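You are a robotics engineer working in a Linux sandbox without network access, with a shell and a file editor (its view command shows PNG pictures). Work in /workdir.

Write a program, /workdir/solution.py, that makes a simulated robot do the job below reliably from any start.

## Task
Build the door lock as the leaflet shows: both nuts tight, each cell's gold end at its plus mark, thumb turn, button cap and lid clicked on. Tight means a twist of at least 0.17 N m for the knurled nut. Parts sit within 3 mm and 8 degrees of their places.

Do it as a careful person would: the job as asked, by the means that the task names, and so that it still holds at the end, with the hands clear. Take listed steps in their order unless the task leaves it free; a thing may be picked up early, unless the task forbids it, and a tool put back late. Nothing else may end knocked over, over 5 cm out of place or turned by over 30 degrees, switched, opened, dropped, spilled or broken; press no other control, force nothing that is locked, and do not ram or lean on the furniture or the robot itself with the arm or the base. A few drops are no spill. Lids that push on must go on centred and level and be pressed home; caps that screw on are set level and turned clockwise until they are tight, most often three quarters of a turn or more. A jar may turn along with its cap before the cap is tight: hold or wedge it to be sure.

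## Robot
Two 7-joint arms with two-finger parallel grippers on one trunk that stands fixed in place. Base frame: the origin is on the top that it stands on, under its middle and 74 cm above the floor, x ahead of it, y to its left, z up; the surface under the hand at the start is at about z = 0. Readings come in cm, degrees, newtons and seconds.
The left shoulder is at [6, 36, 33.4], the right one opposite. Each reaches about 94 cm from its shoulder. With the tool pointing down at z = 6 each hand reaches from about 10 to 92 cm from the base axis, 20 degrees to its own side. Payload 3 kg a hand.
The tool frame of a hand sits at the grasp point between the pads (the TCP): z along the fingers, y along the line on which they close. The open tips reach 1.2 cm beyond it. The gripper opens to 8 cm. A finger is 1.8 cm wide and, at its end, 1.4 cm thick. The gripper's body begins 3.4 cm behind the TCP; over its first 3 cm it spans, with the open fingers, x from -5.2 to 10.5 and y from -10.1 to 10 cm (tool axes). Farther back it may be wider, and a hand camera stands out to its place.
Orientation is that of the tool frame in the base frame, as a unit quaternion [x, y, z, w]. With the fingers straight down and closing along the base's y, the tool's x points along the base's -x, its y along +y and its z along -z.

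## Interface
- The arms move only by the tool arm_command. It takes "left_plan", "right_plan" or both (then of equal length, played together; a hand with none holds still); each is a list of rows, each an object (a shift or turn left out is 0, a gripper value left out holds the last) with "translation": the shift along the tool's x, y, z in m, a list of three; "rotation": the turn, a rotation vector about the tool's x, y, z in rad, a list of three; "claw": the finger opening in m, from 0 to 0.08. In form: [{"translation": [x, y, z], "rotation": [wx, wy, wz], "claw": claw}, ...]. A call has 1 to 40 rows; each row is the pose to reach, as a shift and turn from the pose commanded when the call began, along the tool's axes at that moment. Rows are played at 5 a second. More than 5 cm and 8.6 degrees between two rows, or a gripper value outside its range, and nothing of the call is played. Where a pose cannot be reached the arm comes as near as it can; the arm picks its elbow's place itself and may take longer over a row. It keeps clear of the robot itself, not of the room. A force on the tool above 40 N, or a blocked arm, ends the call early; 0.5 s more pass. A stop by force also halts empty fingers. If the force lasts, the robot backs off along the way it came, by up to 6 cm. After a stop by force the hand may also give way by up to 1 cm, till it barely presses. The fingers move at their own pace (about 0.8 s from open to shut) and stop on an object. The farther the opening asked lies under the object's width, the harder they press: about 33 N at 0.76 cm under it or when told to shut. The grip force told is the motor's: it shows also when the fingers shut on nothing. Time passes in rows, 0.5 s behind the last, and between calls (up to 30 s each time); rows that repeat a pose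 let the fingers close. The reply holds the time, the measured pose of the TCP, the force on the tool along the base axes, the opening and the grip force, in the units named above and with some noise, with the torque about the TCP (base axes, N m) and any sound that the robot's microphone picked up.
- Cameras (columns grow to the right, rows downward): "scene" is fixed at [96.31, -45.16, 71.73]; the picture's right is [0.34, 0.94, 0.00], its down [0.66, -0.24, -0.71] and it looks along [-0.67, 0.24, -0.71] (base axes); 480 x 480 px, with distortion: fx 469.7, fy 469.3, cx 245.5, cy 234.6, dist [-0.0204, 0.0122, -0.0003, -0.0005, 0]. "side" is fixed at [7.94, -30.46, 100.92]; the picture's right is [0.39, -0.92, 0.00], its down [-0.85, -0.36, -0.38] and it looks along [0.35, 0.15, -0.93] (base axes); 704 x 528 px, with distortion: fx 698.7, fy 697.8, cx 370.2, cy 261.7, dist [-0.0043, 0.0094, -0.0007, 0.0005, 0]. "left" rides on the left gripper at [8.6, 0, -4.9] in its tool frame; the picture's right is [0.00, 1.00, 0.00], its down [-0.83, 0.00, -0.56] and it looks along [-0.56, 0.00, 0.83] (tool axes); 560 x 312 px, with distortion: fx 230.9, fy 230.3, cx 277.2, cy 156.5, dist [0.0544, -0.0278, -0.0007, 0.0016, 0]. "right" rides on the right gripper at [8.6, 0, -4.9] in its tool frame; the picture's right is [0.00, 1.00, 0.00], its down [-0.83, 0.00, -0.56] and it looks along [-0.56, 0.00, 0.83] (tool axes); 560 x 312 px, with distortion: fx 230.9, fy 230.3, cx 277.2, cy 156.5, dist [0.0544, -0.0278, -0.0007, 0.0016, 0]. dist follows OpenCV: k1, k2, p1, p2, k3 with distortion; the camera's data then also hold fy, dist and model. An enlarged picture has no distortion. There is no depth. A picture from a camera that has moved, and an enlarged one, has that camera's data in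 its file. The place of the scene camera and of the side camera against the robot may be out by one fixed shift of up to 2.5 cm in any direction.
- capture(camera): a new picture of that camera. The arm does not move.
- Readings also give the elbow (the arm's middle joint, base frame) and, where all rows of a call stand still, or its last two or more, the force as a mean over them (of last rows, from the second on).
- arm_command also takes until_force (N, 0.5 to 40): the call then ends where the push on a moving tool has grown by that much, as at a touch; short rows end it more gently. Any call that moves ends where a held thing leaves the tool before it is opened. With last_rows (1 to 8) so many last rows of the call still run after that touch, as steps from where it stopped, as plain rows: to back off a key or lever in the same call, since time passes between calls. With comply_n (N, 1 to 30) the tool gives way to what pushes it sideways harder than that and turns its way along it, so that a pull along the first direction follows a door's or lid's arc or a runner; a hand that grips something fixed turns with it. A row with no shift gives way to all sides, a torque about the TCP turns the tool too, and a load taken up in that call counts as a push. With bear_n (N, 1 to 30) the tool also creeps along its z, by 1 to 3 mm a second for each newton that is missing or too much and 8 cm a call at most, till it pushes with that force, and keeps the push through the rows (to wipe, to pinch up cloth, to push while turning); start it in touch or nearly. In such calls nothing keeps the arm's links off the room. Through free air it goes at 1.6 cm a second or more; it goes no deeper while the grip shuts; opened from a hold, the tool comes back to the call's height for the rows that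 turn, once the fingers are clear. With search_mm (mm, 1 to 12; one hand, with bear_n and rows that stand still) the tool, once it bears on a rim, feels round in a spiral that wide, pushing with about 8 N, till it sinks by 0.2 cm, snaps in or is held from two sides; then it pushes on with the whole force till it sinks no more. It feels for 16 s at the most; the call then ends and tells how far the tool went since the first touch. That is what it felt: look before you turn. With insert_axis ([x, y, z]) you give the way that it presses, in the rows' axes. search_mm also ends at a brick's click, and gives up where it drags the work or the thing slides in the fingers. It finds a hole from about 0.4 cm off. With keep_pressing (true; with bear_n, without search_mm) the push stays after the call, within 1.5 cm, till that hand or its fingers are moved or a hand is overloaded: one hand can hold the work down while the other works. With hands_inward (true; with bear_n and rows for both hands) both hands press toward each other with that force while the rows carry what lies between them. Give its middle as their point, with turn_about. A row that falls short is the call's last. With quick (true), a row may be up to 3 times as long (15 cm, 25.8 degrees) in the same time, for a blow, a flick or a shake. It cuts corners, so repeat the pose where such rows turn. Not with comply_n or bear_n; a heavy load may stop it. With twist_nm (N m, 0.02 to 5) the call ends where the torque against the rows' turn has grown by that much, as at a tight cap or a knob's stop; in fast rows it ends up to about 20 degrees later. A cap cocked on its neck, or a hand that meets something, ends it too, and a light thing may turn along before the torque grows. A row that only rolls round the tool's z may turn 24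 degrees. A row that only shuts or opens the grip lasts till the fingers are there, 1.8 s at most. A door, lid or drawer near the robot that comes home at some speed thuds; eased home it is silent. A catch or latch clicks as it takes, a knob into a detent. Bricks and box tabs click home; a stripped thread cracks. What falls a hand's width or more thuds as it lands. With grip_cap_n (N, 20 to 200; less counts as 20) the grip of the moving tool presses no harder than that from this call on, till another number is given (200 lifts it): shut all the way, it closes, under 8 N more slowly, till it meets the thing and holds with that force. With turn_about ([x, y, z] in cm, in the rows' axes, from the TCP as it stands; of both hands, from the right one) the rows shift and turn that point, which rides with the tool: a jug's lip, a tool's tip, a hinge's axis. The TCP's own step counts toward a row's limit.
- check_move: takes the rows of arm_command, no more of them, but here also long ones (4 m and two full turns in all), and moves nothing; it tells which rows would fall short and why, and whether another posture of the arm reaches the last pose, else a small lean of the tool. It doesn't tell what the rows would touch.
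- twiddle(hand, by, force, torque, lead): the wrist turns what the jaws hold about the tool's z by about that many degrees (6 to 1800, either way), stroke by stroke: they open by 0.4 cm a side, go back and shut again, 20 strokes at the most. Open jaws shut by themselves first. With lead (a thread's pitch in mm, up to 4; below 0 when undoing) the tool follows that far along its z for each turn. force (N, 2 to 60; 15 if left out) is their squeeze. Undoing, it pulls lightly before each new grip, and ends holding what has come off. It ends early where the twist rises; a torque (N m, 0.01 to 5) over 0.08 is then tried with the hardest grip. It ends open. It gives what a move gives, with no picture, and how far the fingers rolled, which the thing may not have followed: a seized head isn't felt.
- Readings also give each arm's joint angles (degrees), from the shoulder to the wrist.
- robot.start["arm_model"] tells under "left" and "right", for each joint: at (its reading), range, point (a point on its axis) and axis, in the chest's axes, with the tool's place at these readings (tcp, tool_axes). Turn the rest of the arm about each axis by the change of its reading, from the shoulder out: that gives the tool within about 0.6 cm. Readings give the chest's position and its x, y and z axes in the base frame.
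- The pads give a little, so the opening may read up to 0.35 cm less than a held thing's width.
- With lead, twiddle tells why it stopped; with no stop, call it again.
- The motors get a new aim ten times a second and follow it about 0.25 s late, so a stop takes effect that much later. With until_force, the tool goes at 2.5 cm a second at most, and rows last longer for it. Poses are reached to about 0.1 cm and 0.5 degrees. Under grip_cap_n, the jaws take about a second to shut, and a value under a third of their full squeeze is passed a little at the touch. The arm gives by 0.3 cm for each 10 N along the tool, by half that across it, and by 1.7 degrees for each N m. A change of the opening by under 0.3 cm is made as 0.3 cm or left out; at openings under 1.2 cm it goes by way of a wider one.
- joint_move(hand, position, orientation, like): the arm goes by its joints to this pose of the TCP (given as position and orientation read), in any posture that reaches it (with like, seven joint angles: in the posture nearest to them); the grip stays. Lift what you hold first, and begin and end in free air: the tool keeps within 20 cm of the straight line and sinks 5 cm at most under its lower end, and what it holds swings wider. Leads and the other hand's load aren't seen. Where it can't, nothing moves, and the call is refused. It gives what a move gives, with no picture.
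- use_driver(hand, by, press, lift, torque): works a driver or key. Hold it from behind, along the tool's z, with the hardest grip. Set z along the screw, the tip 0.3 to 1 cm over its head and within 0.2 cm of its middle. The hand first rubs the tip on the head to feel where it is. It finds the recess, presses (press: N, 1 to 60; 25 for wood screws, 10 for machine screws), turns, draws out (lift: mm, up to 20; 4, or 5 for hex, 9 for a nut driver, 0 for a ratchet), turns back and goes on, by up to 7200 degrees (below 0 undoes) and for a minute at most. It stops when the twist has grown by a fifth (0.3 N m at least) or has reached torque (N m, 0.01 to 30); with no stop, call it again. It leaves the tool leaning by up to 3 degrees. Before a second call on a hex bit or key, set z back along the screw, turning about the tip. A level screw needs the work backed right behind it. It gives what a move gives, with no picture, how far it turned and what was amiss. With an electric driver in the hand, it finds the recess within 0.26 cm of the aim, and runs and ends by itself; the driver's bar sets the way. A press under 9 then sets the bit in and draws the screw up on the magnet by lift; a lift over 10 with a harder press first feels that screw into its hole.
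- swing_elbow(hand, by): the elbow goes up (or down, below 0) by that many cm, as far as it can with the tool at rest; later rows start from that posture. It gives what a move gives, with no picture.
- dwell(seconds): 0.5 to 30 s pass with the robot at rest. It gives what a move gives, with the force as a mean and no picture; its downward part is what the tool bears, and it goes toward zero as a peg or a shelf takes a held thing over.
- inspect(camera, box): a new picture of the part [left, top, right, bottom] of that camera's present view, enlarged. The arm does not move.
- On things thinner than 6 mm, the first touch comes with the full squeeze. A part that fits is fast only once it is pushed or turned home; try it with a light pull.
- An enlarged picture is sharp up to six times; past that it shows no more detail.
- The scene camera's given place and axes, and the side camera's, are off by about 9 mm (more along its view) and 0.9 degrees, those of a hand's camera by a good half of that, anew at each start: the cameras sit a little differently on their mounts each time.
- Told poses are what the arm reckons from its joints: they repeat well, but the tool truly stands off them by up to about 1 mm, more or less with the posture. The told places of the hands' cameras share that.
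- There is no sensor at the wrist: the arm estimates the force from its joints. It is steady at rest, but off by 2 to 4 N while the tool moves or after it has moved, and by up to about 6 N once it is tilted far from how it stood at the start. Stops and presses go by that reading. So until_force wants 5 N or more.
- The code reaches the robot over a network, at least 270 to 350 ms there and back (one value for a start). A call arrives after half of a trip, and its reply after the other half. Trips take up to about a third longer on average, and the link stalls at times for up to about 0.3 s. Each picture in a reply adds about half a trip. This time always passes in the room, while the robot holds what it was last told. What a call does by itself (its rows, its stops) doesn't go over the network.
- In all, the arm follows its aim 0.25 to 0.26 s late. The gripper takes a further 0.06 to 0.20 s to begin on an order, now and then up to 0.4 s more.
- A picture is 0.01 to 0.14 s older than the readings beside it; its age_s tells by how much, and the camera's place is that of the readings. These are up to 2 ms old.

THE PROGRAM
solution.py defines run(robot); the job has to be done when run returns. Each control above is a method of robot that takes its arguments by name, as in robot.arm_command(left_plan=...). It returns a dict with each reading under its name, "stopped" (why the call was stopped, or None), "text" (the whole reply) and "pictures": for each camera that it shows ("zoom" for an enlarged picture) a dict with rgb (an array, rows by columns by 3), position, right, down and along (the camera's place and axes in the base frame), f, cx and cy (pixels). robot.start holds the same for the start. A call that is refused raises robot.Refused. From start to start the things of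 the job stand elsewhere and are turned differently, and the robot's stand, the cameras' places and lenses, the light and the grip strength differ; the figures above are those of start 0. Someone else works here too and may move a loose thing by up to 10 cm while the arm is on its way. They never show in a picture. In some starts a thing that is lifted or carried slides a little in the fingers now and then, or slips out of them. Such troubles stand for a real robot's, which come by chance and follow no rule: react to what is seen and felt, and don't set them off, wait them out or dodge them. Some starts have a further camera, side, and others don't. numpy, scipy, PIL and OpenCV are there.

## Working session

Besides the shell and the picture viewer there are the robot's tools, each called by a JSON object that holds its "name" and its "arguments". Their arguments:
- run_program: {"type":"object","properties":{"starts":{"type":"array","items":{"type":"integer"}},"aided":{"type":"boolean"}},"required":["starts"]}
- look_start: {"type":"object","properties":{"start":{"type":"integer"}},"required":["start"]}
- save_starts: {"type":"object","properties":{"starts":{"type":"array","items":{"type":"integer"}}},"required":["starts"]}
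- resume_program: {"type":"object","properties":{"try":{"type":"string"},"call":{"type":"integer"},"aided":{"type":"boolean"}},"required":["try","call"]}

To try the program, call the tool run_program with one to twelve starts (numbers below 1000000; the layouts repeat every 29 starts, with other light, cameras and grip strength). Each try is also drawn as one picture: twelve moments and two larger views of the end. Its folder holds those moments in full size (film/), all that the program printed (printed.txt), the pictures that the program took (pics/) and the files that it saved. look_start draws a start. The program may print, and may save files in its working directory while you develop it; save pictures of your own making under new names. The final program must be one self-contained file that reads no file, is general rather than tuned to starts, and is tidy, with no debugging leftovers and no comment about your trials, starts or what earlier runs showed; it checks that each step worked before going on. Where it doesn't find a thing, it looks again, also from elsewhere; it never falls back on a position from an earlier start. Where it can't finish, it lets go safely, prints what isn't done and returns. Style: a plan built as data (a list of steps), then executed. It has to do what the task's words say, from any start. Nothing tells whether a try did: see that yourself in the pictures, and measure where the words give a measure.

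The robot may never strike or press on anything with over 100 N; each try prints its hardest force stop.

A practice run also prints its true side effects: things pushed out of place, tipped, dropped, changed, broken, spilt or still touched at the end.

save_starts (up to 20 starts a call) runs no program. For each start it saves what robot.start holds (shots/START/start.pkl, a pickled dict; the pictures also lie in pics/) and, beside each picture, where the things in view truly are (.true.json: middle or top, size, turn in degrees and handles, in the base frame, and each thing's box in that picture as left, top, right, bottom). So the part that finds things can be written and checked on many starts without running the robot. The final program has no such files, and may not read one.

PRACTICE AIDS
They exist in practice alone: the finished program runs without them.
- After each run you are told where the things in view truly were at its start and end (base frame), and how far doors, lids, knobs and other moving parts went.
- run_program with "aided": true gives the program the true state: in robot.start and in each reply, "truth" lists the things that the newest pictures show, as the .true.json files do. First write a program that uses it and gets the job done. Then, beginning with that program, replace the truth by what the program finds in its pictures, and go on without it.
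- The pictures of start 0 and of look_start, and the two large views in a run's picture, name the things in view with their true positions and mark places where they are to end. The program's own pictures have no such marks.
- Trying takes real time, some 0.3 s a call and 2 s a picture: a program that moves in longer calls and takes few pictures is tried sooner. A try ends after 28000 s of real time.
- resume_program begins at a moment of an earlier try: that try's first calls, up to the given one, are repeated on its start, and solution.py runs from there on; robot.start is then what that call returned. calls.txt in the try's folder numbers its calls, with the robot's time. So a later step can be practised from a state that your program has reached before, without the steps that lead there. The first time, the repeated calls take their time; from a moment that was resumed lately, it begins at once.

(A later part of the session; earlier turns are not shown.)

```bash
cd /workdir; cat build.py; echo ----; cat exp/dev.py; echo ----; cat exp/resume.py; echo ----; cat mkresume.py; echo ----; cat exp/strike.py; echo ----; cat smoke.py; echo ----; cat exp/common.py; echo; cat exp/_state.py | cut -c1-300 | head -30
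```

```text
"""build.py [extra files...]: solution.py = src/[a-z]_*.py (only those up to letter given by -u) + extra"""
import sys,glob
args=sys.argv[1:]; upto='z'
if args and args[0]=='-u': upto=args[1]; args=args[2:]
files=[f for f in sorted(glob.glob('/workdir/src/?_*.py')) if f.split('/')[-1][0]<=upto]+args
open('/workdir/solution.py','w').write(''.join(open(f).read() for f in files))
print(files)
----

import pickle, time as _time, traceback
LOG=[]; NOTE=['']; CALLS=[0]
def said(link): return ' | '.join(l for l in link.readings['text'].split('\n') if not l.startswith(('t:','left_','right_','chest','left joints','right joints')))[:700]
def _f(a):
    if isinstance(a,np.ndarray): return '['+' '.join(f'{x:.2f}' for x in a.ravel())+']'
    return f'{a:.2f}' if isinstance(a,(float,np.floating)) else str(a)
_TR=open('trace.txt','w')
def trace(*a): _print(f'{CALLS[0]}:',*map(_f,a),file=_TR,flush=True); NOTE[0]=a[0]
_call=Link.call; SAID=['']
def _logged(self,control,**k):
    CALLS[0]+=1
    try: r=_call(self,control,**k)
    except Refusal as e:
        CALLS[0]-=1; trace('REFUSED',control,str(e)[-70:],np.array(k.get('position',[0.])),np.array(k.get('like',[0.]))); raise
    SAID[0]=said(self)+' '+str({n:r.get(n) for h in HANDS if h+'_plan' in k for n in (h+'_position',h+'_force',h+'_joint angles')})
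    if r.get('heard') or r.get('stopped') and 'as much as was asked' not in str(r['stopped']): trace('   >>',control,r.get('heard'),str(r.get('stopped'))[:200])
    for c,p in r.get('pictures',{}).items():
        LOG.append(dict(call=CALLS[0],cam=k.get('camera'),box=k.get('box'),pic=dict(p,rgb=cv2.imencode('.png',p['rgb'])[1]),read={a:b for a,b in self.readings.items() if a not in('pictures','arm_model')},state=STATE()))
    return r
Link.call=_logged
B=[None]; TALL=[None]
_moved=LEAFLET_STAND.moved
def _mv(T): TALL[0]=T; return _moved(T)
LEAFLET_STAND.moved=_mv
def STATE():
    b=B[0]
    return b and dict(things=[(t.kind.name,t.at.copy(),t.fitted,t.kind.rest.tolist() if t.perched else t.kind.part.lies.index(t.kind)) for t in b.bench.things],mount={h:a.mount.copy() for h,a in b.arms.items()},leaflet=1,tall=TALL[0])
def save(): pickle.dump(LOG,open('log.pkl','wb'))
_KIND={'dead bolt':BOLT,'round buzzer':BUZZER,'worm motor':MOTOR,'large gear':LARGE_GEAR,'small gear':SMALL_GEAR,'circuit board':BOARD,'lock cover':COVER,'teal cell':CELL,'knurled nut':NUT,'thumb turn':TURN,'red button cap':CAP,'battery lid':LID}
def truth_things(robot):
    out={}
    for t in robot.start['truth']:
        if t['name'] in _KIND:
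            k=_KIND[t['name']]; z=t['centre'][2]-t['size'][2]/2; T=pose((*t['centre'][:2],z if z>.12 else 0),t['yaw'])
            out[tuple(t['centre'])]=Thing(k,T@shift(-1.12) if k is MOTOR else T)
    return list(out.values())
def true_now(link,kind):
    out=[]
    for t in link.readings.get('truth',[]):
        if _KIND.get(t['name']) is kind.part:
            T=pose(t['centre'],t['yaw'])@shift(z=-t['size'][2]/2); out.append((T@shift(-1.12) if kind is MOTOR else T,t.get('tilt',0)))
    return out
def truth_of(link,part): return [(t['centre'],t['tilt'] if 'tilt' in t else 0) for t in link.readings.get('truth',[]) if _KIND.get(t['name']) is part]
def truly(link,kind,at):
    c=true_now(link,kind)
    if not c: return ''
    T,tilt=min(c,key=lambda T:norm((T[0]-at)[:3,3])); d=(at-T)[:3,3]
    return f"{'TRUE' if norm(d)<1.2 else 'FALSE'} {_f(d)} {wrap(yaw_of(at)-yaw_of(T),kind.period):.0f} tilt {tilt}"
def _tinit(self,*a): Exception.__init__(self,*a); trace('   !! trouble:',*a,*([SAID[0]] if 'where it was sent' in a[0] or 'met something' in a[0] else []))
Trouble.__init__=_tinit

_print=print
def print(*a):
    import sys
    e=sys.exc_info()[1]
    if e is not None and not isinstance(e,(Trouble,Impasse)): trace('Traceback',traceback.format_exc()); _print('EXC',traceback.format_exc()[-400:])
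    elif not str(a[0]).startswith('Trouble with'): _print(*a); trace('PRINT',*a)
----

def _survey(self):
    K={k.name:k for k in (BASE,RACK,*PARTS)}
    self.bench.things=[Thing(K[a].perched(np.array(v)) if isinstance(v,list) else K[a].lies[v],np.array(T),f,v!=0) for a,T,f,v in S0['things']]
    for h,m in S0['mount'].items(): self.arms[h].mount=np.array(m)
    self.room.furnish(self.base.at,LEAFLET_STAND.moved(np.array(S0['tall']))); self.surveyed=True
    self.bench.fixed = np.array([point for point in self.room.tall[0].skin(0.5) if point[2] < 7])
    self.bench.gaps += [np.array(g) for g in S0.get('gaps',[])]
    return (1,-1,1,-1)
Station.survey=_survey
_steps=leaflet_steps
def leaflet_steps(ends):
    steps=_steps(ends); done=[a for a,T,f,v in S0['things'] if f][1:]
    return steps[len(done):][:S0['n']]
_run0=run
def run(robot):
    S0.update(min(ALL,key=lambda s:abs(s['t']-robot.start['t'])))
    pics={h:robot.capture(camera=h)['pictures'][h] for h in HANDS}
    robot.start=dict(robot.dwell(seconds=0.5),pictures=pics); CALLS[0]=S0['call']+3
    _run0(robot)
----
"""mkresume.py run:call[:nsteps[:x,y]] ...: solution.py goes on from those calls (hands free); the state is picked by time"""
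from lib import *
import re,subprocess
ALL=[]; extra=[a for a in sys.argv[1:] if a.endswith('.py')]
for a in sys.argv[1:]:
    if a in extra: continue
    run,call,*rest=a.split(':'); call=int(call); n=int(rest[0]) if rest else 99
    L=load(run); e=L[max(c for c in L if c<=call)]; st=e['state']
    ALL.append(dict(t=e['read']['t'],things=[(a,T.tolist(),f,v) for a,T,f,v in st['things']],mount={h:m.tolist() for h,m in st['mount'].items()},tall=np.array(st['tall']).tolist(),call=call,n=n,gaps=[list(map(float,g.split(','))) for g in rest[1:]]))
    print(run,e['read']['t'],[(a,f) for a,T,f,v in st['things']])
open('exp/_state.py','w').write('\nALL='+repr(ALL)+'\nS0={}\n')
subprocess.run(['python','build.py','exp/dev.py','exp/_state.py','exp/resume.py',*extra,'exp/full.py'])
----

_call2=Link.call; _HIT=[0]
def _watch(self,control,**k):
    before={h:self.room.posture[h].copy() for h in HANDS}
    r=_call2(self,control,**k)
    if control=='joint_move':
        h=k['hand']; trace('jm',h,np.array(k['position']),'like',np.array(k['like'])*SENSE[h],'got',self.room.posture[h])
        if r.get('stopped'):
            _HIT[0]+=1; trace('STRIKE',h,before[h],r['text']); _print('STRIKE',CALLS[0],h,before[h].tolist(),(np.array(k['like'])*SENSE[h]).tolist(),r['text'])
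            trace('walls',self.room.walls,'base',B[0].base.at)
            for c in self.robot.start['pictures']: _call2(self,'capture',camera=c)
    if control=='capture' and (_HIT[0] or CALLS[0]>640): raise Impasse('enough')
    return r
Link.call=_watch
_search=Station.search
def _s(self,kinds,around):
    _search(self,kinds,around); trace('after search lacks',[k.name for k in kinds if self.bench.lacks(k)])
Station.search=_s
Builder.withdraw=lambda self: None
----
"""runs solution.py offline against a stub robot till its first calls"""
import pickle,runpy,os,tempfile,sys
class Stop(BaseException): pass
class R:
    class Refused(Exception): pass
    start=pickle.load(open('/workdir/shots/3/start.pkl','rb'))
    def __getattr__(s,n):
        def f(**k): sys.stdout.write(f'first call {n}\n'); sys.stdout.flush(); os._exit(0)
        return f
os.chdir(tempfile.mkdtemp()); runpy.run_path('/workdir/solution.py')['run'](R())
----

import pickle
def extra(r): return ' | '.join(l for l in r['text'].split('\n') if not l.startswith(('t:','left_','right_','chest','left joints','right joints')))
LOG=[]
def shot(arm,box=None,tag=''):
    r=arm.link.call('capture',camera=arm.name) if box is None else arm.link.call('inspect',camera=arm.name,box=[int(round(b)) for b in box])
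    p=r['pictures'][arm.name if box is None else 'zoom']
    LOG.append(dict(cam=arm.name,box=box,tag=tag,pic=p,read={k:v for k,v in arm.link.readings.items() if k not in('pictures','arm_model')}))
    return Picture(p)
def save(): pickle.dump(LOG,open('log.pkl','wb'))
def known_room(room,P):
    room.walls=np.array([np.r_[-P[:3,1],P[:3,1]@P[:3,3]+45],np.r_[P[:3,0],-P[:3,0]@P[:3,3]+72]])
    room.tall=[Solid(apply(P,[(x,y,z) for x in(-30,30) for y,z in((25,0),(46,0),(46,27),(38,27))]),'')]
def aimed(target,yaw,lean,dist):
    T=tool_at((0,0,0),yaw,lean); C=T@MOUNT
    T[:3,3]=np.array(target)-C[:3,2]*dist-C[:3,3]; return T
def box_for(arm,points,margin=0.3):
    full=Picture(arm.link.robot.start['pictures'][arm.name],arm.at@MOUNT@arm.mount)
    uv=full.project(points); lo,hi=uv.min(0),uv.max(0); c=(lo+hi)/2
    k=min(6,560/(hi[0]-lo[0]),312/(hi[1]-lo[1])); k=max(k,1); h=np.array([280,156])/k
    c=np.clip(c,h,[560,312]-h); return np.r_[c-h,c+h]
def park(arm,az):
    T=tool_at(SHOULDER[arm.name]*[1,1,0]+apply(pose(yaw=az),[30,0,52]),az)
    q,c=arm.room.choices(arm.name,T,4); arm.travel(q[0])


ALL=[{'t': 514.2, 'things': [('base', [[0.7073214906341065, 0.7068920065237303, 0.0, 31.316580170174383], [-0.7068920065237303, 0.7073214906341065, 0.0, -16.40638600632825], [0.0, 0.0, 1.0, 0.0], [0.0, 0.0, 0.0, 1.0]], True, 0), ('rack', [[-0.710034238353502, -0.704167153711221, 0.0, 33.928467438956
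S0={}
```

```bash
cd /workdir; sed -n 1150,1402p runs/069_start163/calls.txt | awk '{printf "%s:%s:%s  ", $1,$2,$4} END{print ""}' | fold -w 220; ls runs/069_start163/pics | tail -30; ls runs/069_start163/film
```

```text
1150:2183.4:arm_command  1151:2186.4:joint_move  1152:2191.6:arm_command  1153:2195.8:arm_command  1154:2197.1:arm_command  1155:2198.9:arm_command  1156:2200.4:arm_command  1157:2201.6:arm_command  1158:2202.7:arm_comma
nd  1159:2203.8:arm_command  1160:2204.9:arm_command  1161:2206.0:arm_command  1162:2207.1:arm_command  1163:2208.1:arm_command  1164:2209.2:arm_command  1165:2210.2:arm_command  1166:2211.2:arm_command  1167:2212.2:arm_
command  1168:2213.3:arm_command  1169:2214.4:arm_command  1170:2215.4:arm_command  1171:2216.4:arm_command  1172:2217.5:arm_command  1173:2218.6:arm_command  1174:2219.6:arm_command  1175:2220.7:arm_command  1176:2221.8
:arm_command  1177:2222.9:arm_command  1178:2223.9:arm_command  1179:2224.9:arm_command  1180:2225.9:arm_command  1181:2226.9:arm_command  1182:2227.9:arm_command  1183:2229.0:arm_command  1184:2230.0:arm_command  1185:2
231.0:arm_command  1186:2232.1:arm_command  1187:2233.1:arm_command  1188:2234.2:arm_command  1189:2235.3:arm_command  1190:2236.3:arm_command  1191:2237.4:arm_command  1192:2238.5:arm_command  1193:2239.5:arm_command  1
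194:2240.6:arm_command  1195:2241.6:arm_command  1196:2242.7:arm_command  1197:2243.8:arm_command  1198:2244.9:arm_command  1199:2246.0:arm_command  1200:2247.1:arm_command  1201:2248.2:arm_command  1202:2249.3:arm_comma
nd  1203:2250.4:arm_command  1204:2251.5:arm_command  1205:2252.5:arm_command  1206:2253.5:arm_command  1207:2254.6:arm_command  1208:2255.7:arm_command  1209:2256.8:arm_command  1210:2257.8:arm_command  1211:2258.8:arm_
command  1212:2259.9:arm_command  1213:2261.0:arm_command  1214:2262.1:arm_command  1215:2263.1:arm_command  1216:2264.2:arm_command  1217:2265.2:arm_command  1218:2266.3:arm_command  1219:2267.3:arm_command  1220:2268.4
:arm_command  1221:2269.5:arm_command  1222:2270.7:arm_command  1223:2271.8:arm_command  1224:2272.9:arm_command  1225:2274.0:arm_command  1226:2275.0:arm_command  1227:2276.0:arm_command  1228:2277.0:arm_command  1229:2
278.0:arm_command  1230:2279.2:arm_command  1231:2280.2:arm_command  1232:2281.4:arm_command  1233:2282.4:arm_command  1234:2283.4:arm_command  1235:2284.4:arm_command  1236:2285.4:arm_command  1237:2286.4:arm_command  1
238:2287.5:arm_command  1239:2288.5:arm_command  1240:2289.5:arm_command  1241:2290.7:arm_command  1242:2291.8:arm_command  1243:2292.8:arm_command  1244:2293.9:arm_command  1245:2294.9:arm_command  1246:2296.0:arm_comma
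nd  1247:2297.0:arm_command  1248:2298.0:arm_command  1249:2299.0:arm_command  1250:2300.0:arm_command  1251:2301.0:arm_command  1252:2302.0:arm_command  1253:2303.2:arm_command  1254:2304.2:arm_command  1255:2305.3:arm_
command  1256:2306.4:arm_command  1257:2307.5:arm_command  1258:2308.6:arm_command  1259:2309.6:arm_command  1260:2310.6:arm_command  1261:2311.6:arm_command  1262:2312.7:arm_command  1263:2313.7:arm_command  1264:2314.8
:arm_command  1265:2315.8:arm_command  1266:2316.9:arm_command  1267:2317.9:arm_command  1268:2319.0:arm_command  1269:2320.0:arm_command  1270:2321.1:arm_command  1271:2322.1:arm_command  1272:2323.1:arm_command  1273:2
324.2:arm_command  1274:2325.3:arm_command  1275:2326.4:arm_command  1276:2327.5:arm_command  1277:2328.5:arm_command  1278:2329.5:arm_command  1279:2330.5:arm_command  1280:2331.6:arm_command  1281:2332.6:arm_command  1
282:2333.6:arm_command  1283:2334.7:arm_command  1284:2335.7:arm_command  1285:2336.7:arm_command  1286:2337.7:arm_command  1287:2338.7:arm_command  1288:2339.7:arm_command  1289:2340.7:arm_command  1290:2341.7:arm_comma
nd  1291:2342.7:arm_command  1292:2343.8:arm_command  1293:2344.8:arm_command  1294:2345.9:arm_command  1295:2346.9:arm_command  1296:2347.9:arm_command  1297:2348.9:arm_command  1298:2350.2:arm_command  1299:2351.3:arm_
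command  1300:2352.3:arm_command  1301:2353.3:arm_command  1302:2354.4:arm_command  1303:2355.5:arm_command  1304:2356.6:arm_command  1305:2357.6:arm_command  1306:2358.6:arm_command  1307:2359.6:arm_command  1308:2360.7
:arm_command  1309:2361.7:arm_command  1310:2362.8:arm_command  1311:2363.9:arm_command  1312:2365.1:arm_command  1313:2366.1:arm_command  1314:2367.1:arm_command  1315:2368.1:arm_command  1316:2369.3:arm_command  1317:2
370.4:arm_command  1318:2371.4:arm_command  1319:2372.4:arm_command  1320:2373.5:arm_command  1321:2374.6:arm_command  1322:2375.7:arm_command  1323:2376.7:arm_command  1324:2377.8:arm_command  1325:2378.8:arm_command  1
326:2379.8:arm_command  1327:2380.8:arm_command  1328:2381.9:arm_command  1329:2383.0:arm_command  1330:2384.0:arm_command  1331:2385.1:arm_command  1332:2386.1:arm_command  1333:2387.2:arm_command  1334:2388.3:arm_comma
nd  1335:2389.4:arm_command  1336:2390.4:arm_command  1337:2391.4:arm_command  1338:2392.5:arm_command  1339:2393.6:arm_command  1340:2394.6:arm_command  1341:2395.7:arm_command  1342:2396.8:arm_command  1343:2397.8:arm_
command  1344:2398.9:arm_command  1345:2399.9:arm_command  1346:2401.0:arm_command  1347:2402.1:arm_command  1348:2403.2:arm_command  1349:2404.3:arm_command  1350:2405.4:arm_command  1351:2406.5:arm_command  1352:2407.6
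:arm_command  1353:2408.7:arm_command  1354:2409.7:arm_command  1355:2410.8:arm_command  1356:2411.8:arm_command  1357:2412.8:arm_command  1358:2413.9:arm_command  1359:2415.0:arm_command  1360:2416.1:arm_command  1361:2
417.2:arm_command  1362:2418.2:arm_command  1363:2419.3:arm_command  1364:2420.4:arm_command  1365:2421.5:arm_command  1366:2422.5:arm_command  1367:2423.6:arm_command  1368:2424.7:arm_command  1369:2425.8:arm_command  1
370:2426.9:arm_command  1371:2428.0:arm_command  1372:2429.1:arm_command  1373:2430.2:arm_command  1374:2431.2:arm_command  1375:2432.2:arm_command  1376:2433.2:arm_command  1377:2434.3:arm_command  1378:2435.3:arm_comma
nd  1379:2436.4:arm_command  1380:2437.4:arm_command  1381:2438.5:arm_command  1382:2439.6:arm_command  1383:2440.7:arm_command  1384:2441.8:arm_command  1385:2442.9:arm_command  1386:2444.0:arm_command  1387:2445.0:arm_
command  1388:2446.0:arm_command  1389:2447.1:arm_command  1390:2448.1:arm_command  1391:2449.3:arm_command  1392:2450.3:arm_command  1393:2451.4:arm_command  1394:2452.5:arm_command  1395:2453.5:arm_command  1396:2454.5
:arm_command  1397:2455.5:arm_command  1398:2456.5:arm_command  1399:2457.7:arm_command  1400:2458.7:arm_command  1401:2459.8:arm_command  1402:2460.9:arm_command  
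959_zoom.json
959_zoom.png
967_left.json
967_left.png
979_left.json
979_left.png
980_zoom.json
980_zoom.png
981_zoom.json
981_zoom.png
982_zoom.json
982_zoom.png
983_zoom.json
983_zoom.png
984_zoom.json
984_zoom.png
993_left.json
993_left.png
994_zoom.json
994_zoom.png
995_zoom.json
995_zoom.png
996_zoom.json
996_zoom.png
997_zoom.json
997_zoom.png
998_zoom.json
998_zoom.png
999_zoom.json
999_zoom.png
00_0s.png
01_49s.png
02_130s.png
03_231s.png
04_365s.png
05_707s.png
06_874s.png
07_1203s.png
08_1483s.png
09_1824s.png
10_2489s.png
11_2620s.png
```

View /workdir/runs/069_start163/film.png

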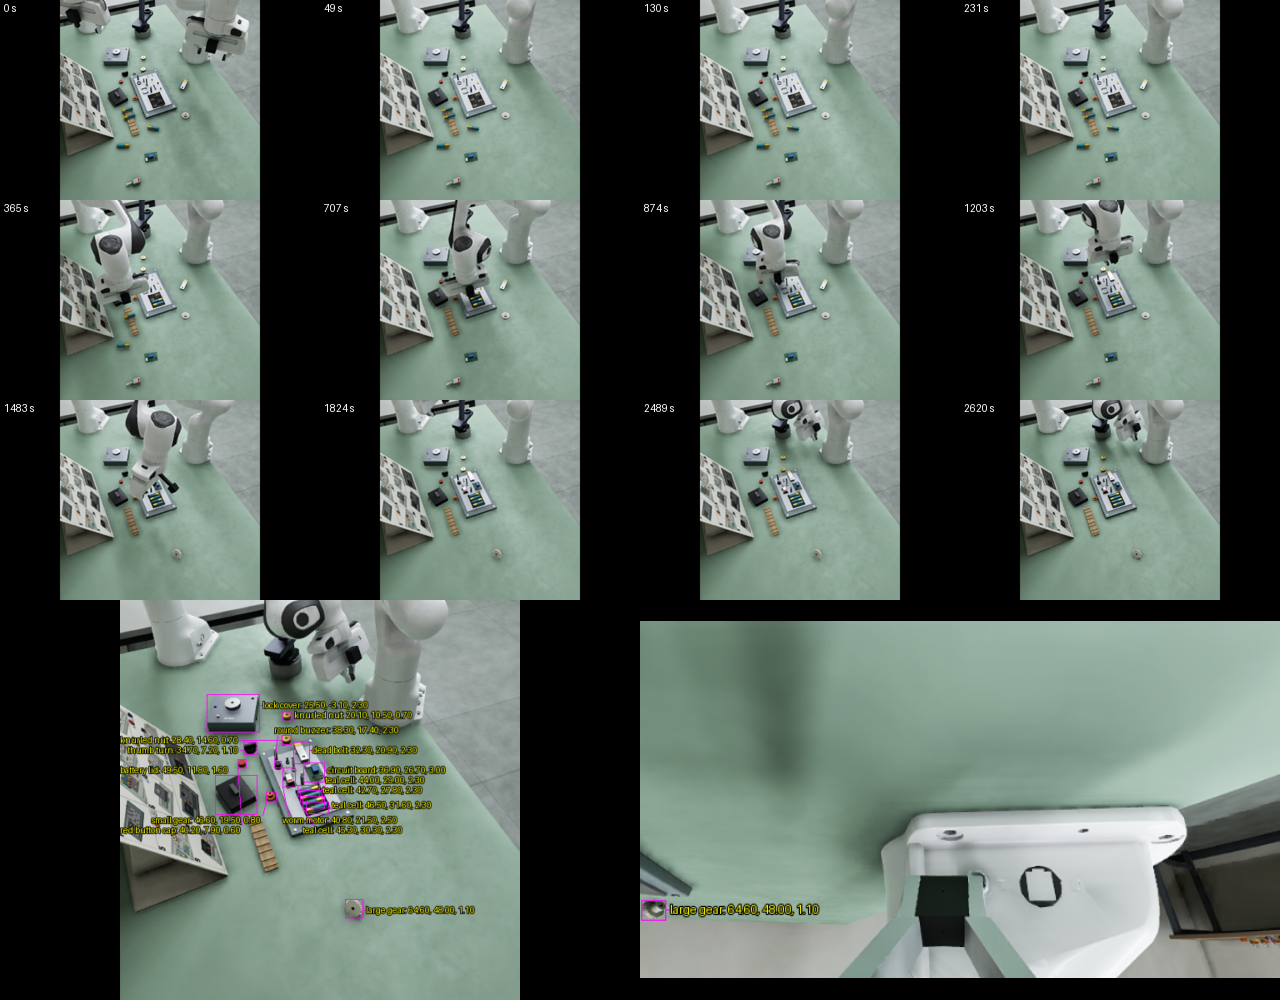

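```bash
cd /workdir; cat montage.py; ls runs/069_start163/pics/*.png | sed 's/.*\///' | sort -n | awk -F_ '$1>=830' | tr '\n' ' '; echo; sed -n 820,1156p runs/069_start163/calls.txt | awk '{printf "%s:%s:%s  ", $1,int($2),substr($4,1,4)} END{print ""}' | fold -w 220
```

```text
import sys, cv2, numpy as np
def montage(paths, out, cols=3, scale=1.0, labels=None):
    ims=[]
    for i,p in enumerate(paths):
        im=cv2.imread(p) if isinstance(p,str) else p
        if im is None: im=np.zeros((100,100,3),np.uint8)
        im=cv2.resize(im,None,fx=scale,fy=scale,interpolation=cv2.INTER_AREA if scale<1 else cv2.INTER_CUBIC)
        lab=labels[i] if labels else (p[-32:] if isinstance(p,str) else str(i))
        cv2.putText(im,lab,(4,14),cv2.FONT_HERSHEY_SIMPLEX,0.45,(0,0,255),1,cv2.LINE_AA)
        ims.append(im)
    h=max(i.shape[0] for i in ims); w=max(i.shape[1] for i in ims)
    rows=(len(ims)+cols-1)//cols
    M=np.zeros((rows*h,cols*w,3),np.uint8)
    for k,im in enumerate(ims):
        r,c=divmod(k,cols); M[r*h:r*h+im.shape[0],c*w:c*w+im.shape[1]]=im
    cv2.imwrite(out,M)
if __name__=='__main__':
    montage(sys.argv[4:],sys.argv[1],int(sys.argv[2]),float(sys.argv[3]))
833_left.png 834_zoom.png 835_zoom.png 838_zoom.png 841_zoom.png 844_zoom.png 847_zoom.png 851_zoom.png 855_zoom.png 858_zoom.png 862_zoom.png 865_zoom.png 868_zoom.png 871_zoom.png 874_zoom.png 878_zoom.png 881_zoom.png 884_zoom.png 887_left.png 894_right.png 895_zoom.png 896_zoom.png 897_zoom.png 898_zoom.png 899_zoom.png 900_zoom.png 906_left.png 907_zoom.png 908_zoom.png 909_zoom.png 910_zoom.png 911_zoom.png 912_zoom.png 913_zoom.png 914_zoom.png 915_zoom.png 916_zoom.png 917_zoom.png 920_left.png 921_zoom.png 923_left.png 924_zoom.png 932_right.png 933_zoom.png 934_zoom.png 935_zoom.png 938_right.png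 939_zoom.png 940_zoom.png 941_zoom.png 942_zoom.png 943_zoom.png 946_right.png 948_right.png 949_zoom.png 950_zoom.png 951_zoom.png 953_right.png 954_zoom.png 955_zoom.png 956_zoom.png 957_zoom.png 958_zoom.png 959_zoom.png 967_left.png 979_left.png 980_zoom.png 981_zoom.png 982_zoom.png 983_zoom.png 984_zoom.png 993_left.png 994_zoom.png 995_zoom.png 996_zoom.png 997_zoom.png 998_zoom.png 999_zoom.png 1001_left.png 1002_zoom.png 1003_zoom.png 1006_left.png 1007_zoom.png 1008_zoom.png 1009_zoom.png 1010_zoom.png 1011_zoom.png 1012_zoom.png 1014_left.png 1015_zoom.png 1016_zoom.png 1017_zoom.png 1018_zoom.png 1019_zoom.png 1020_zoom.png 1021_zoom.png 1024_left.png 1025_zoom.png 1026_zoom.png 1027_zoom.png 1028_zoom.png 1031_left.png 1032_zoom.png 1033_zoom.png 1034_zoom.png 1035_zoom.png 1036_zoom.png 1037_zoom.png 1040_left.png 1041_zoom.png 1042_zoom.png 1043_zoom.png 1044_zoom.png 1045_zoom.png 1046_zoom.png 1047_zoom.png 1049_left.png 1050_zoom.png 1051_zoom.png 1055_left.png 1056_zoom.png 1057_zoom.png 1058_zoom.png 1059_zoom.png 1060_zoom.png 1063_left.png 1064_zoom.png 1065_zoom.png 1066_zoom.png 1069_left.png 1070_zoom.png 1071_zoom.png 1072_zoom.png 1073_zoom.png 1074_zoom.png 1075_zoom.png 1076_zoom.png 1077_zoom.png 1078_zoom.png 1079_zoom.png 1080_zoom.png 1081_zoom.png 1084_left.png 1085_zoom.png 1086_zoom.png 1087_zoom.png 1088_zoom.png 1089_zoom.png 1092_left.png 1093_zoom.png 1094_zoom.png 1095_zoom.png 1096_zoom.png 1097_zoom.png 1099_left.png 1100_zoom.png 1101_zoom.png 1102_zoom.png 1103_zoom.png 1104_zoom.png 1105_zoom.png 1106_zoom.png 1108_left.png 1109_zoom.png 1110_zoom.png 1111_zoom.png 1112_zoom.png 1113_zoom.png 1123_left.png 1124_zoom.png 1125_zoom.png 1126_zoom.png 1127_zoom.png 1132_left.png 1133_zoom.png 1134_zoom.png 1135_zoom.png 1136_zoom.png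 1137_zoom.png 1138_zoom.png 1139_zoom.png 1141_left.png 1142_zoom.png 1143_zoom.png 1144_zoom.png 1145_zoom.png 1147_left.png 1148_zoom.png 1149_zoom.png 1150_zoom.png 1151_zoom.png 1152_zoom.png 1153_zoom.png 1154_zoom.png 1156_left.png 1157_zoom.png 1158_zoom.png 1159_zoom.png 1160_zoom.png 1161_zoom.png 1162_zoom.png 1163_zoom.png 1165_left.png 1166_zoom.png 1167_zoom.png 1168_zoom.png 1172_left.png 1173_zoom.png 1178_left.png 1179_zoom.png 1180_zoom.png 1181_zoom.png 1185_left.png 1186_zoom.png 1187_zoom.png 1188_zoom.png 1189_zoom.png 1190_zoom.png 1191_zoom.png 1192_zoom.png 1193_zoom.png 1207_right.png 1208_zoom.png 1209_zoom.png 1210_zoom.png 1211_zoom.png 1212_zoom.png 1213_zoom.png 1214_zoom.png 1215_zoom.png 1218_right.png 1219_zoom.png 
820:1621:arm_  821:1621:insp  822:1633:join  823:1636:join  824:1637:capt  825:1640:join  826:1643:join  827:1645:join  828:1647:join  829:1649:join  830:1649:capt  831:1651:insp  832:1652:insp  833:1654:insp  834:1656:i
nsp  835:1657:insp  836:1657:insp  837:1661:join  838:1664:join  839:1666:join  840:1668:join  841:1670:join  842:1670:capt  843:1671:insp  844:1673:insp  845:1674:insp  846:1676:insp  847:1677:insp  848:1679:insp  849:1
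680:insp  850:1681:insp  851:1683:insp  852:1684:insp  853:1685:insp  854:1688:join  855:1690:join  856:1690:capt  857:1691:insp  858:1695:join  859:1696:capt  860:1697:insp  861:1701:join  862:1704:join  863:1706:join  
864:1709:join  865:1711:join  866:1713:join  867:1715:join  868:1715:capt  869:1716:insp  870:1717:insp  871:1719:insp  872:1722:join  873:1724:join  874:1724:capt  875:1725:insp  876:1727:insp  877:1728:insp  878:1730:i
nsp  879:1732:insp  880:1735:join  881:1736:capt  882:1742:join  883:1742:capt  884:1743:insp  885:1744:insp  886:1745:insp  887:1752:join  888:1752:capt  889:1753:insp  890:1755:insp  891:1756:insp  892:1758:insp  893:1
759:insp  894:1761:insp  895:1764:join  896:1766:join  897:1768:join  898:1771:join  899:1773:join  900:1775:join  901:1777:join  902:1778:capt  903:1783:join  904:1785:join  905:1787:join  906:1789:join  907:1791:join  
908:1793:join  909:1795:join  910:1797:join  911:1799:join  912:1801:join  913:1802:join  914:1803:capt  915:1804:insp  916:1805:insp  917:1807:insp  918:1808:insp  919:1809:insp  920:1814:join  921:1816:join  922:1818:j
oin  923:1820:join  924:1822:join  925:1823:join  926:1825:join  927:1825:capt  928:1827:insp  929:1828:insp  930:1830:insp  931:1831:insp  932:1833:insp  933:1834:insp  934:1839:join  935:1839:capt  936:1840:insp  937:1
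841:insp  938:1846:join  939:1848:join  940:1849:capt  941:1849:insp  942:1851:insp  943:1852:insp  944:1853:insp  945:1855:insp  946:1857:insp  947:1861:join  948:1861:capt  949:1862:insp  950:1864:insp  951:1866:insp  
952:1867:insp  953:1869:insp  954:1870:insp  955:1872:insp  956:1875:join  957:1877:join  958:1878:capt  959:1878:insp  960:1879:insp  961:1881:insp  962:1883:insp  963:1888:join  964:1890:join  965:1890:capt  966:1891:i
nsp  967:1893:insp  968:1894:insp  969:1895:insp  970:1897:insp  971:1898:insp  972:1902:join  973:1904:join  974:1904:capt  975:1905:insp  976:1907:insp  977:1908:insp  978:1910:insp  979:1911:insp  980:1913:insp  981:1
914:insp  982:1918:join  983:1918:capt  984:1919:insp  985:1921:insp  986:1925:join  987:1927:join  988:1927:capt  989:1929:insp  990:1930:insp  991:1931:insp  992:1933:insp  993:1934:insp  994:1938:join  995:1940:join  
996:1940:capt  997:1941:insp  998:1943:insp  999:1944:insp  1000:1947:join  1001:1949:join  1002:1950:capt  1003:1951:insp  1004:1952:insp  1005:1953:insp  1006:1955:insp  1007:1956:insp  1008:1957:insp  1009:1958:insp  
1010:1959:insp  1011:1961:insp  1012:1962:insp  1013:1963:insp  1014:1964:insp  1015:1967:join  1016:1969:join  1017:1969:capt  1018:1970:insp  1019:1970:insp  1020:1971:insp  1021:1973:insp  1022:1974:insp  1023:1977:jo
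in  1024:1980:join  1025:1980:capt  1026:1981:insp  1027:1983:insp  1028:1984:insp  1029:1985:insp  1030:1986:insp  1031:1990:join  1032:1991:capt  1033:1991:insp  1034:1993:insp  1035:1994:insp  1036:1995:insp  1037:199
6:insp  1038:1997:insp  1039:1999:insp  1040:2002:join  1041:2002:capt  1042:2003:insp  1043:2004:insp  1044:2006:insp  1045:2008:insp  1046:2009:insp  1047:2016:join  1048:2018:join  1049:2020:join  1050:2023:join  1051
:2025:join  1052:2027:join  1053:2029:join  1054:2031:join  1055:2031:capt  1056:2032:insp  1057:2034:insp  1058:2035:insp  1059:2036:insp  1060:2041:join  1061:2043:join  1062:2045:join  1063:2045:capt  1064:2046:insp  
1065:2047:insp  1066:2048:insp  1067:2050:insp  1068:2051:insp  1069:2052:insp  1070:2053:insp  1071:2057:join  1072:2057:capt  1073:2058:insp  1074:2059:insp  1075:2061:insp  1076:2062:insp  1077:2066:join  1078:2067:ca
pt  1079:2068:insp  1080:2069:insp  1081:2070:insp  1082:2071:insp  1083:2073:insp  1084:2074:insp  1085:2075:insp  1086:2077:join  1087:2078:capt  1088:2079:insp  1089:2080:insp  1090:2081:insp  1091:2082:insp  1092:208
4:insp  1093:2085:insp  1094:2086:insp  1095:2088:join  1096:2089:capt  1097:2090:insp  1098:2091:insp  1099:2092:insp  1100:2095:join  1101:2097:join  1102:2099:join  1103:2100:capt  1104:2101:insp  1105:2104:join  1106
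:2106:join  1107:2108:join  1108:2110:join  1109:2110:capt  1110:2111:insp  1111:2112:insp  1112:2113:insp  1113:2118:join  1114:2120:join  1115:2121:arm_  1116:2122:capt  1117:2122:insp  1118:2123:insp  1119:2123:insp  
1120:2124:insp  1121:2125:insp  1122:2125:insp  1123:2126:insp  1124:2126:insp  1125:2132:arm_  1126:2135:join  1127:2137:join  1128:2140:join  1129:2142:join  1130:2144:join  1131:2147:join  1132:2152:arm_  1133:2155:ar
m_  1134:2158:join  1135:2161:join  1136:2163:arm_  1137:2164:capt  1138:2164:insp  1139:2165:insp  1140:2165:insp  1141:2166:insp  1142:2167:insp  1143:2167:insp  1144:2168:insp  1145:2168:insp  1146:2174:join  1147:217
5:arm_  1148:2176:capt  1149:2176:insp  1150:2183:arm_  1151:2186:join  1152:2191:arm_  1153:2195:arm_  1154:2197:arm_  1155:2198:arm_  1156:2200:arm_  
```

```bash
cd /workdir; P=runs/069_start163/pics; L=$(ls $P/*.png | sed 's/.*\///' | sort -n | awk -F_ '$1>=1165' | sed "s#^#$P/#"); python montage.py view/m1.png 5 0.55 $L; L=$(ls $P/*.png | sed 's/.*\///' | sort -n | awk -F_ '$1>=765 && $1<=866' | sed "s#^#$P/#"); python montage.py view/m2.png 6 0.45 $L; echo $L | wc -w; sed -n 690,822p runs/069_start163/calls.txt | awk '{printf "%s:%s:%s  ", $1,int($2),substr($4,1,4)} END{print ""}' | fold -w 220
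```

```text
48
690:1372:arm_  691:1374:arm_  692:1375:arm_  693:1376:arm_  694:1379:arm_  695:1379:insp  696:1385:join  697:1387:arm_  698:1387:capt  699:1388:insp  700:1392:arm_  701:1393:insp  702:1395:arm_  703:1397:arm_  704:1400:a
rm_  705:1402:join  706:1405:join  707:1406:join  708:1407:arm_  709:1409:arm_  710:1410:arm_  711:1412:join  712:1415:join  713:1415:capt  714:1416:insp  715:1419:join  716:1421:arm_  717:1421:capt  718:1422:insp  719:1
422:insp  720:1423:insp  721:1424:insp  722:1424:insp  723:1425:insp  724:1425:insp  725:1426:insp  726:1432:join  727:1433:arm_  728:1434:capt  729:1434:insp  730:1437:join  731:1440:join  732:1441:arm_  733:1442:capt  
734:1442:insp  735:1444:insp  736:1450:arm_  737:1451:insp  738:1453:insp  739:1456:arm_  740:1458:join  741:1460:join  742:1460:capt  743:1461:insp  744:1465:join  745:1466:arm_  746:1467:capt  747:1467:insp  748:1468:i
nsp  749:1468:insp  750:1469:insp  751:1470:insp  752:1470:insp  753:1471:insp  754:1471:insp  755:1477:join  756:1478:arm_  757:1479:capt  758:1479:insp  759:1482:join  760:1485:join  761:1486:arm_  762:1487:capt  763:1
487:insp  764:1489:insp  765:1495:arm_  766:1496:insp  767:1498:insp  768:1500:arm_  769:1503:join  770:1505:join  771:1505:capt  772:1506:insp  773:1507:insp  774:1510:join  775:1511:arm_  776:1512:insp  777:1517:join  
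778:1518:arm_  779:1518:insp  780:1522:join  781:1523:arm_  782:1523:insp  783:1530:join  784:1531:arm_  785:1532:insp  786:1536:join  787:1540:join  788:1541:arm_  789:1541:insp  790:1545:join  791:1549:join  792:1550:a
rm_  793:1550:insp  794:1556:join  795:1557:arm_  796:1557:insp  797:1562:join  798:1563:arm_  799:1563:insp  800:1567:join  801:1568:arm_  802:1568:insp  803:1580:join  804:1581:arm_  805:1581:insp  806:1586:join  807:1
587:arm_  808:1588:insp  809:1590:join  810:1591:arm_  811:1592:insp  812:1605:join  813:1608:join  814:1609:arm_  815:1610:insp  816:1615:join  817:1616:arm_  818:1616:insp  819:1619:join  820:1621:arm_  821:1621:insp  
822:1633:join  
```

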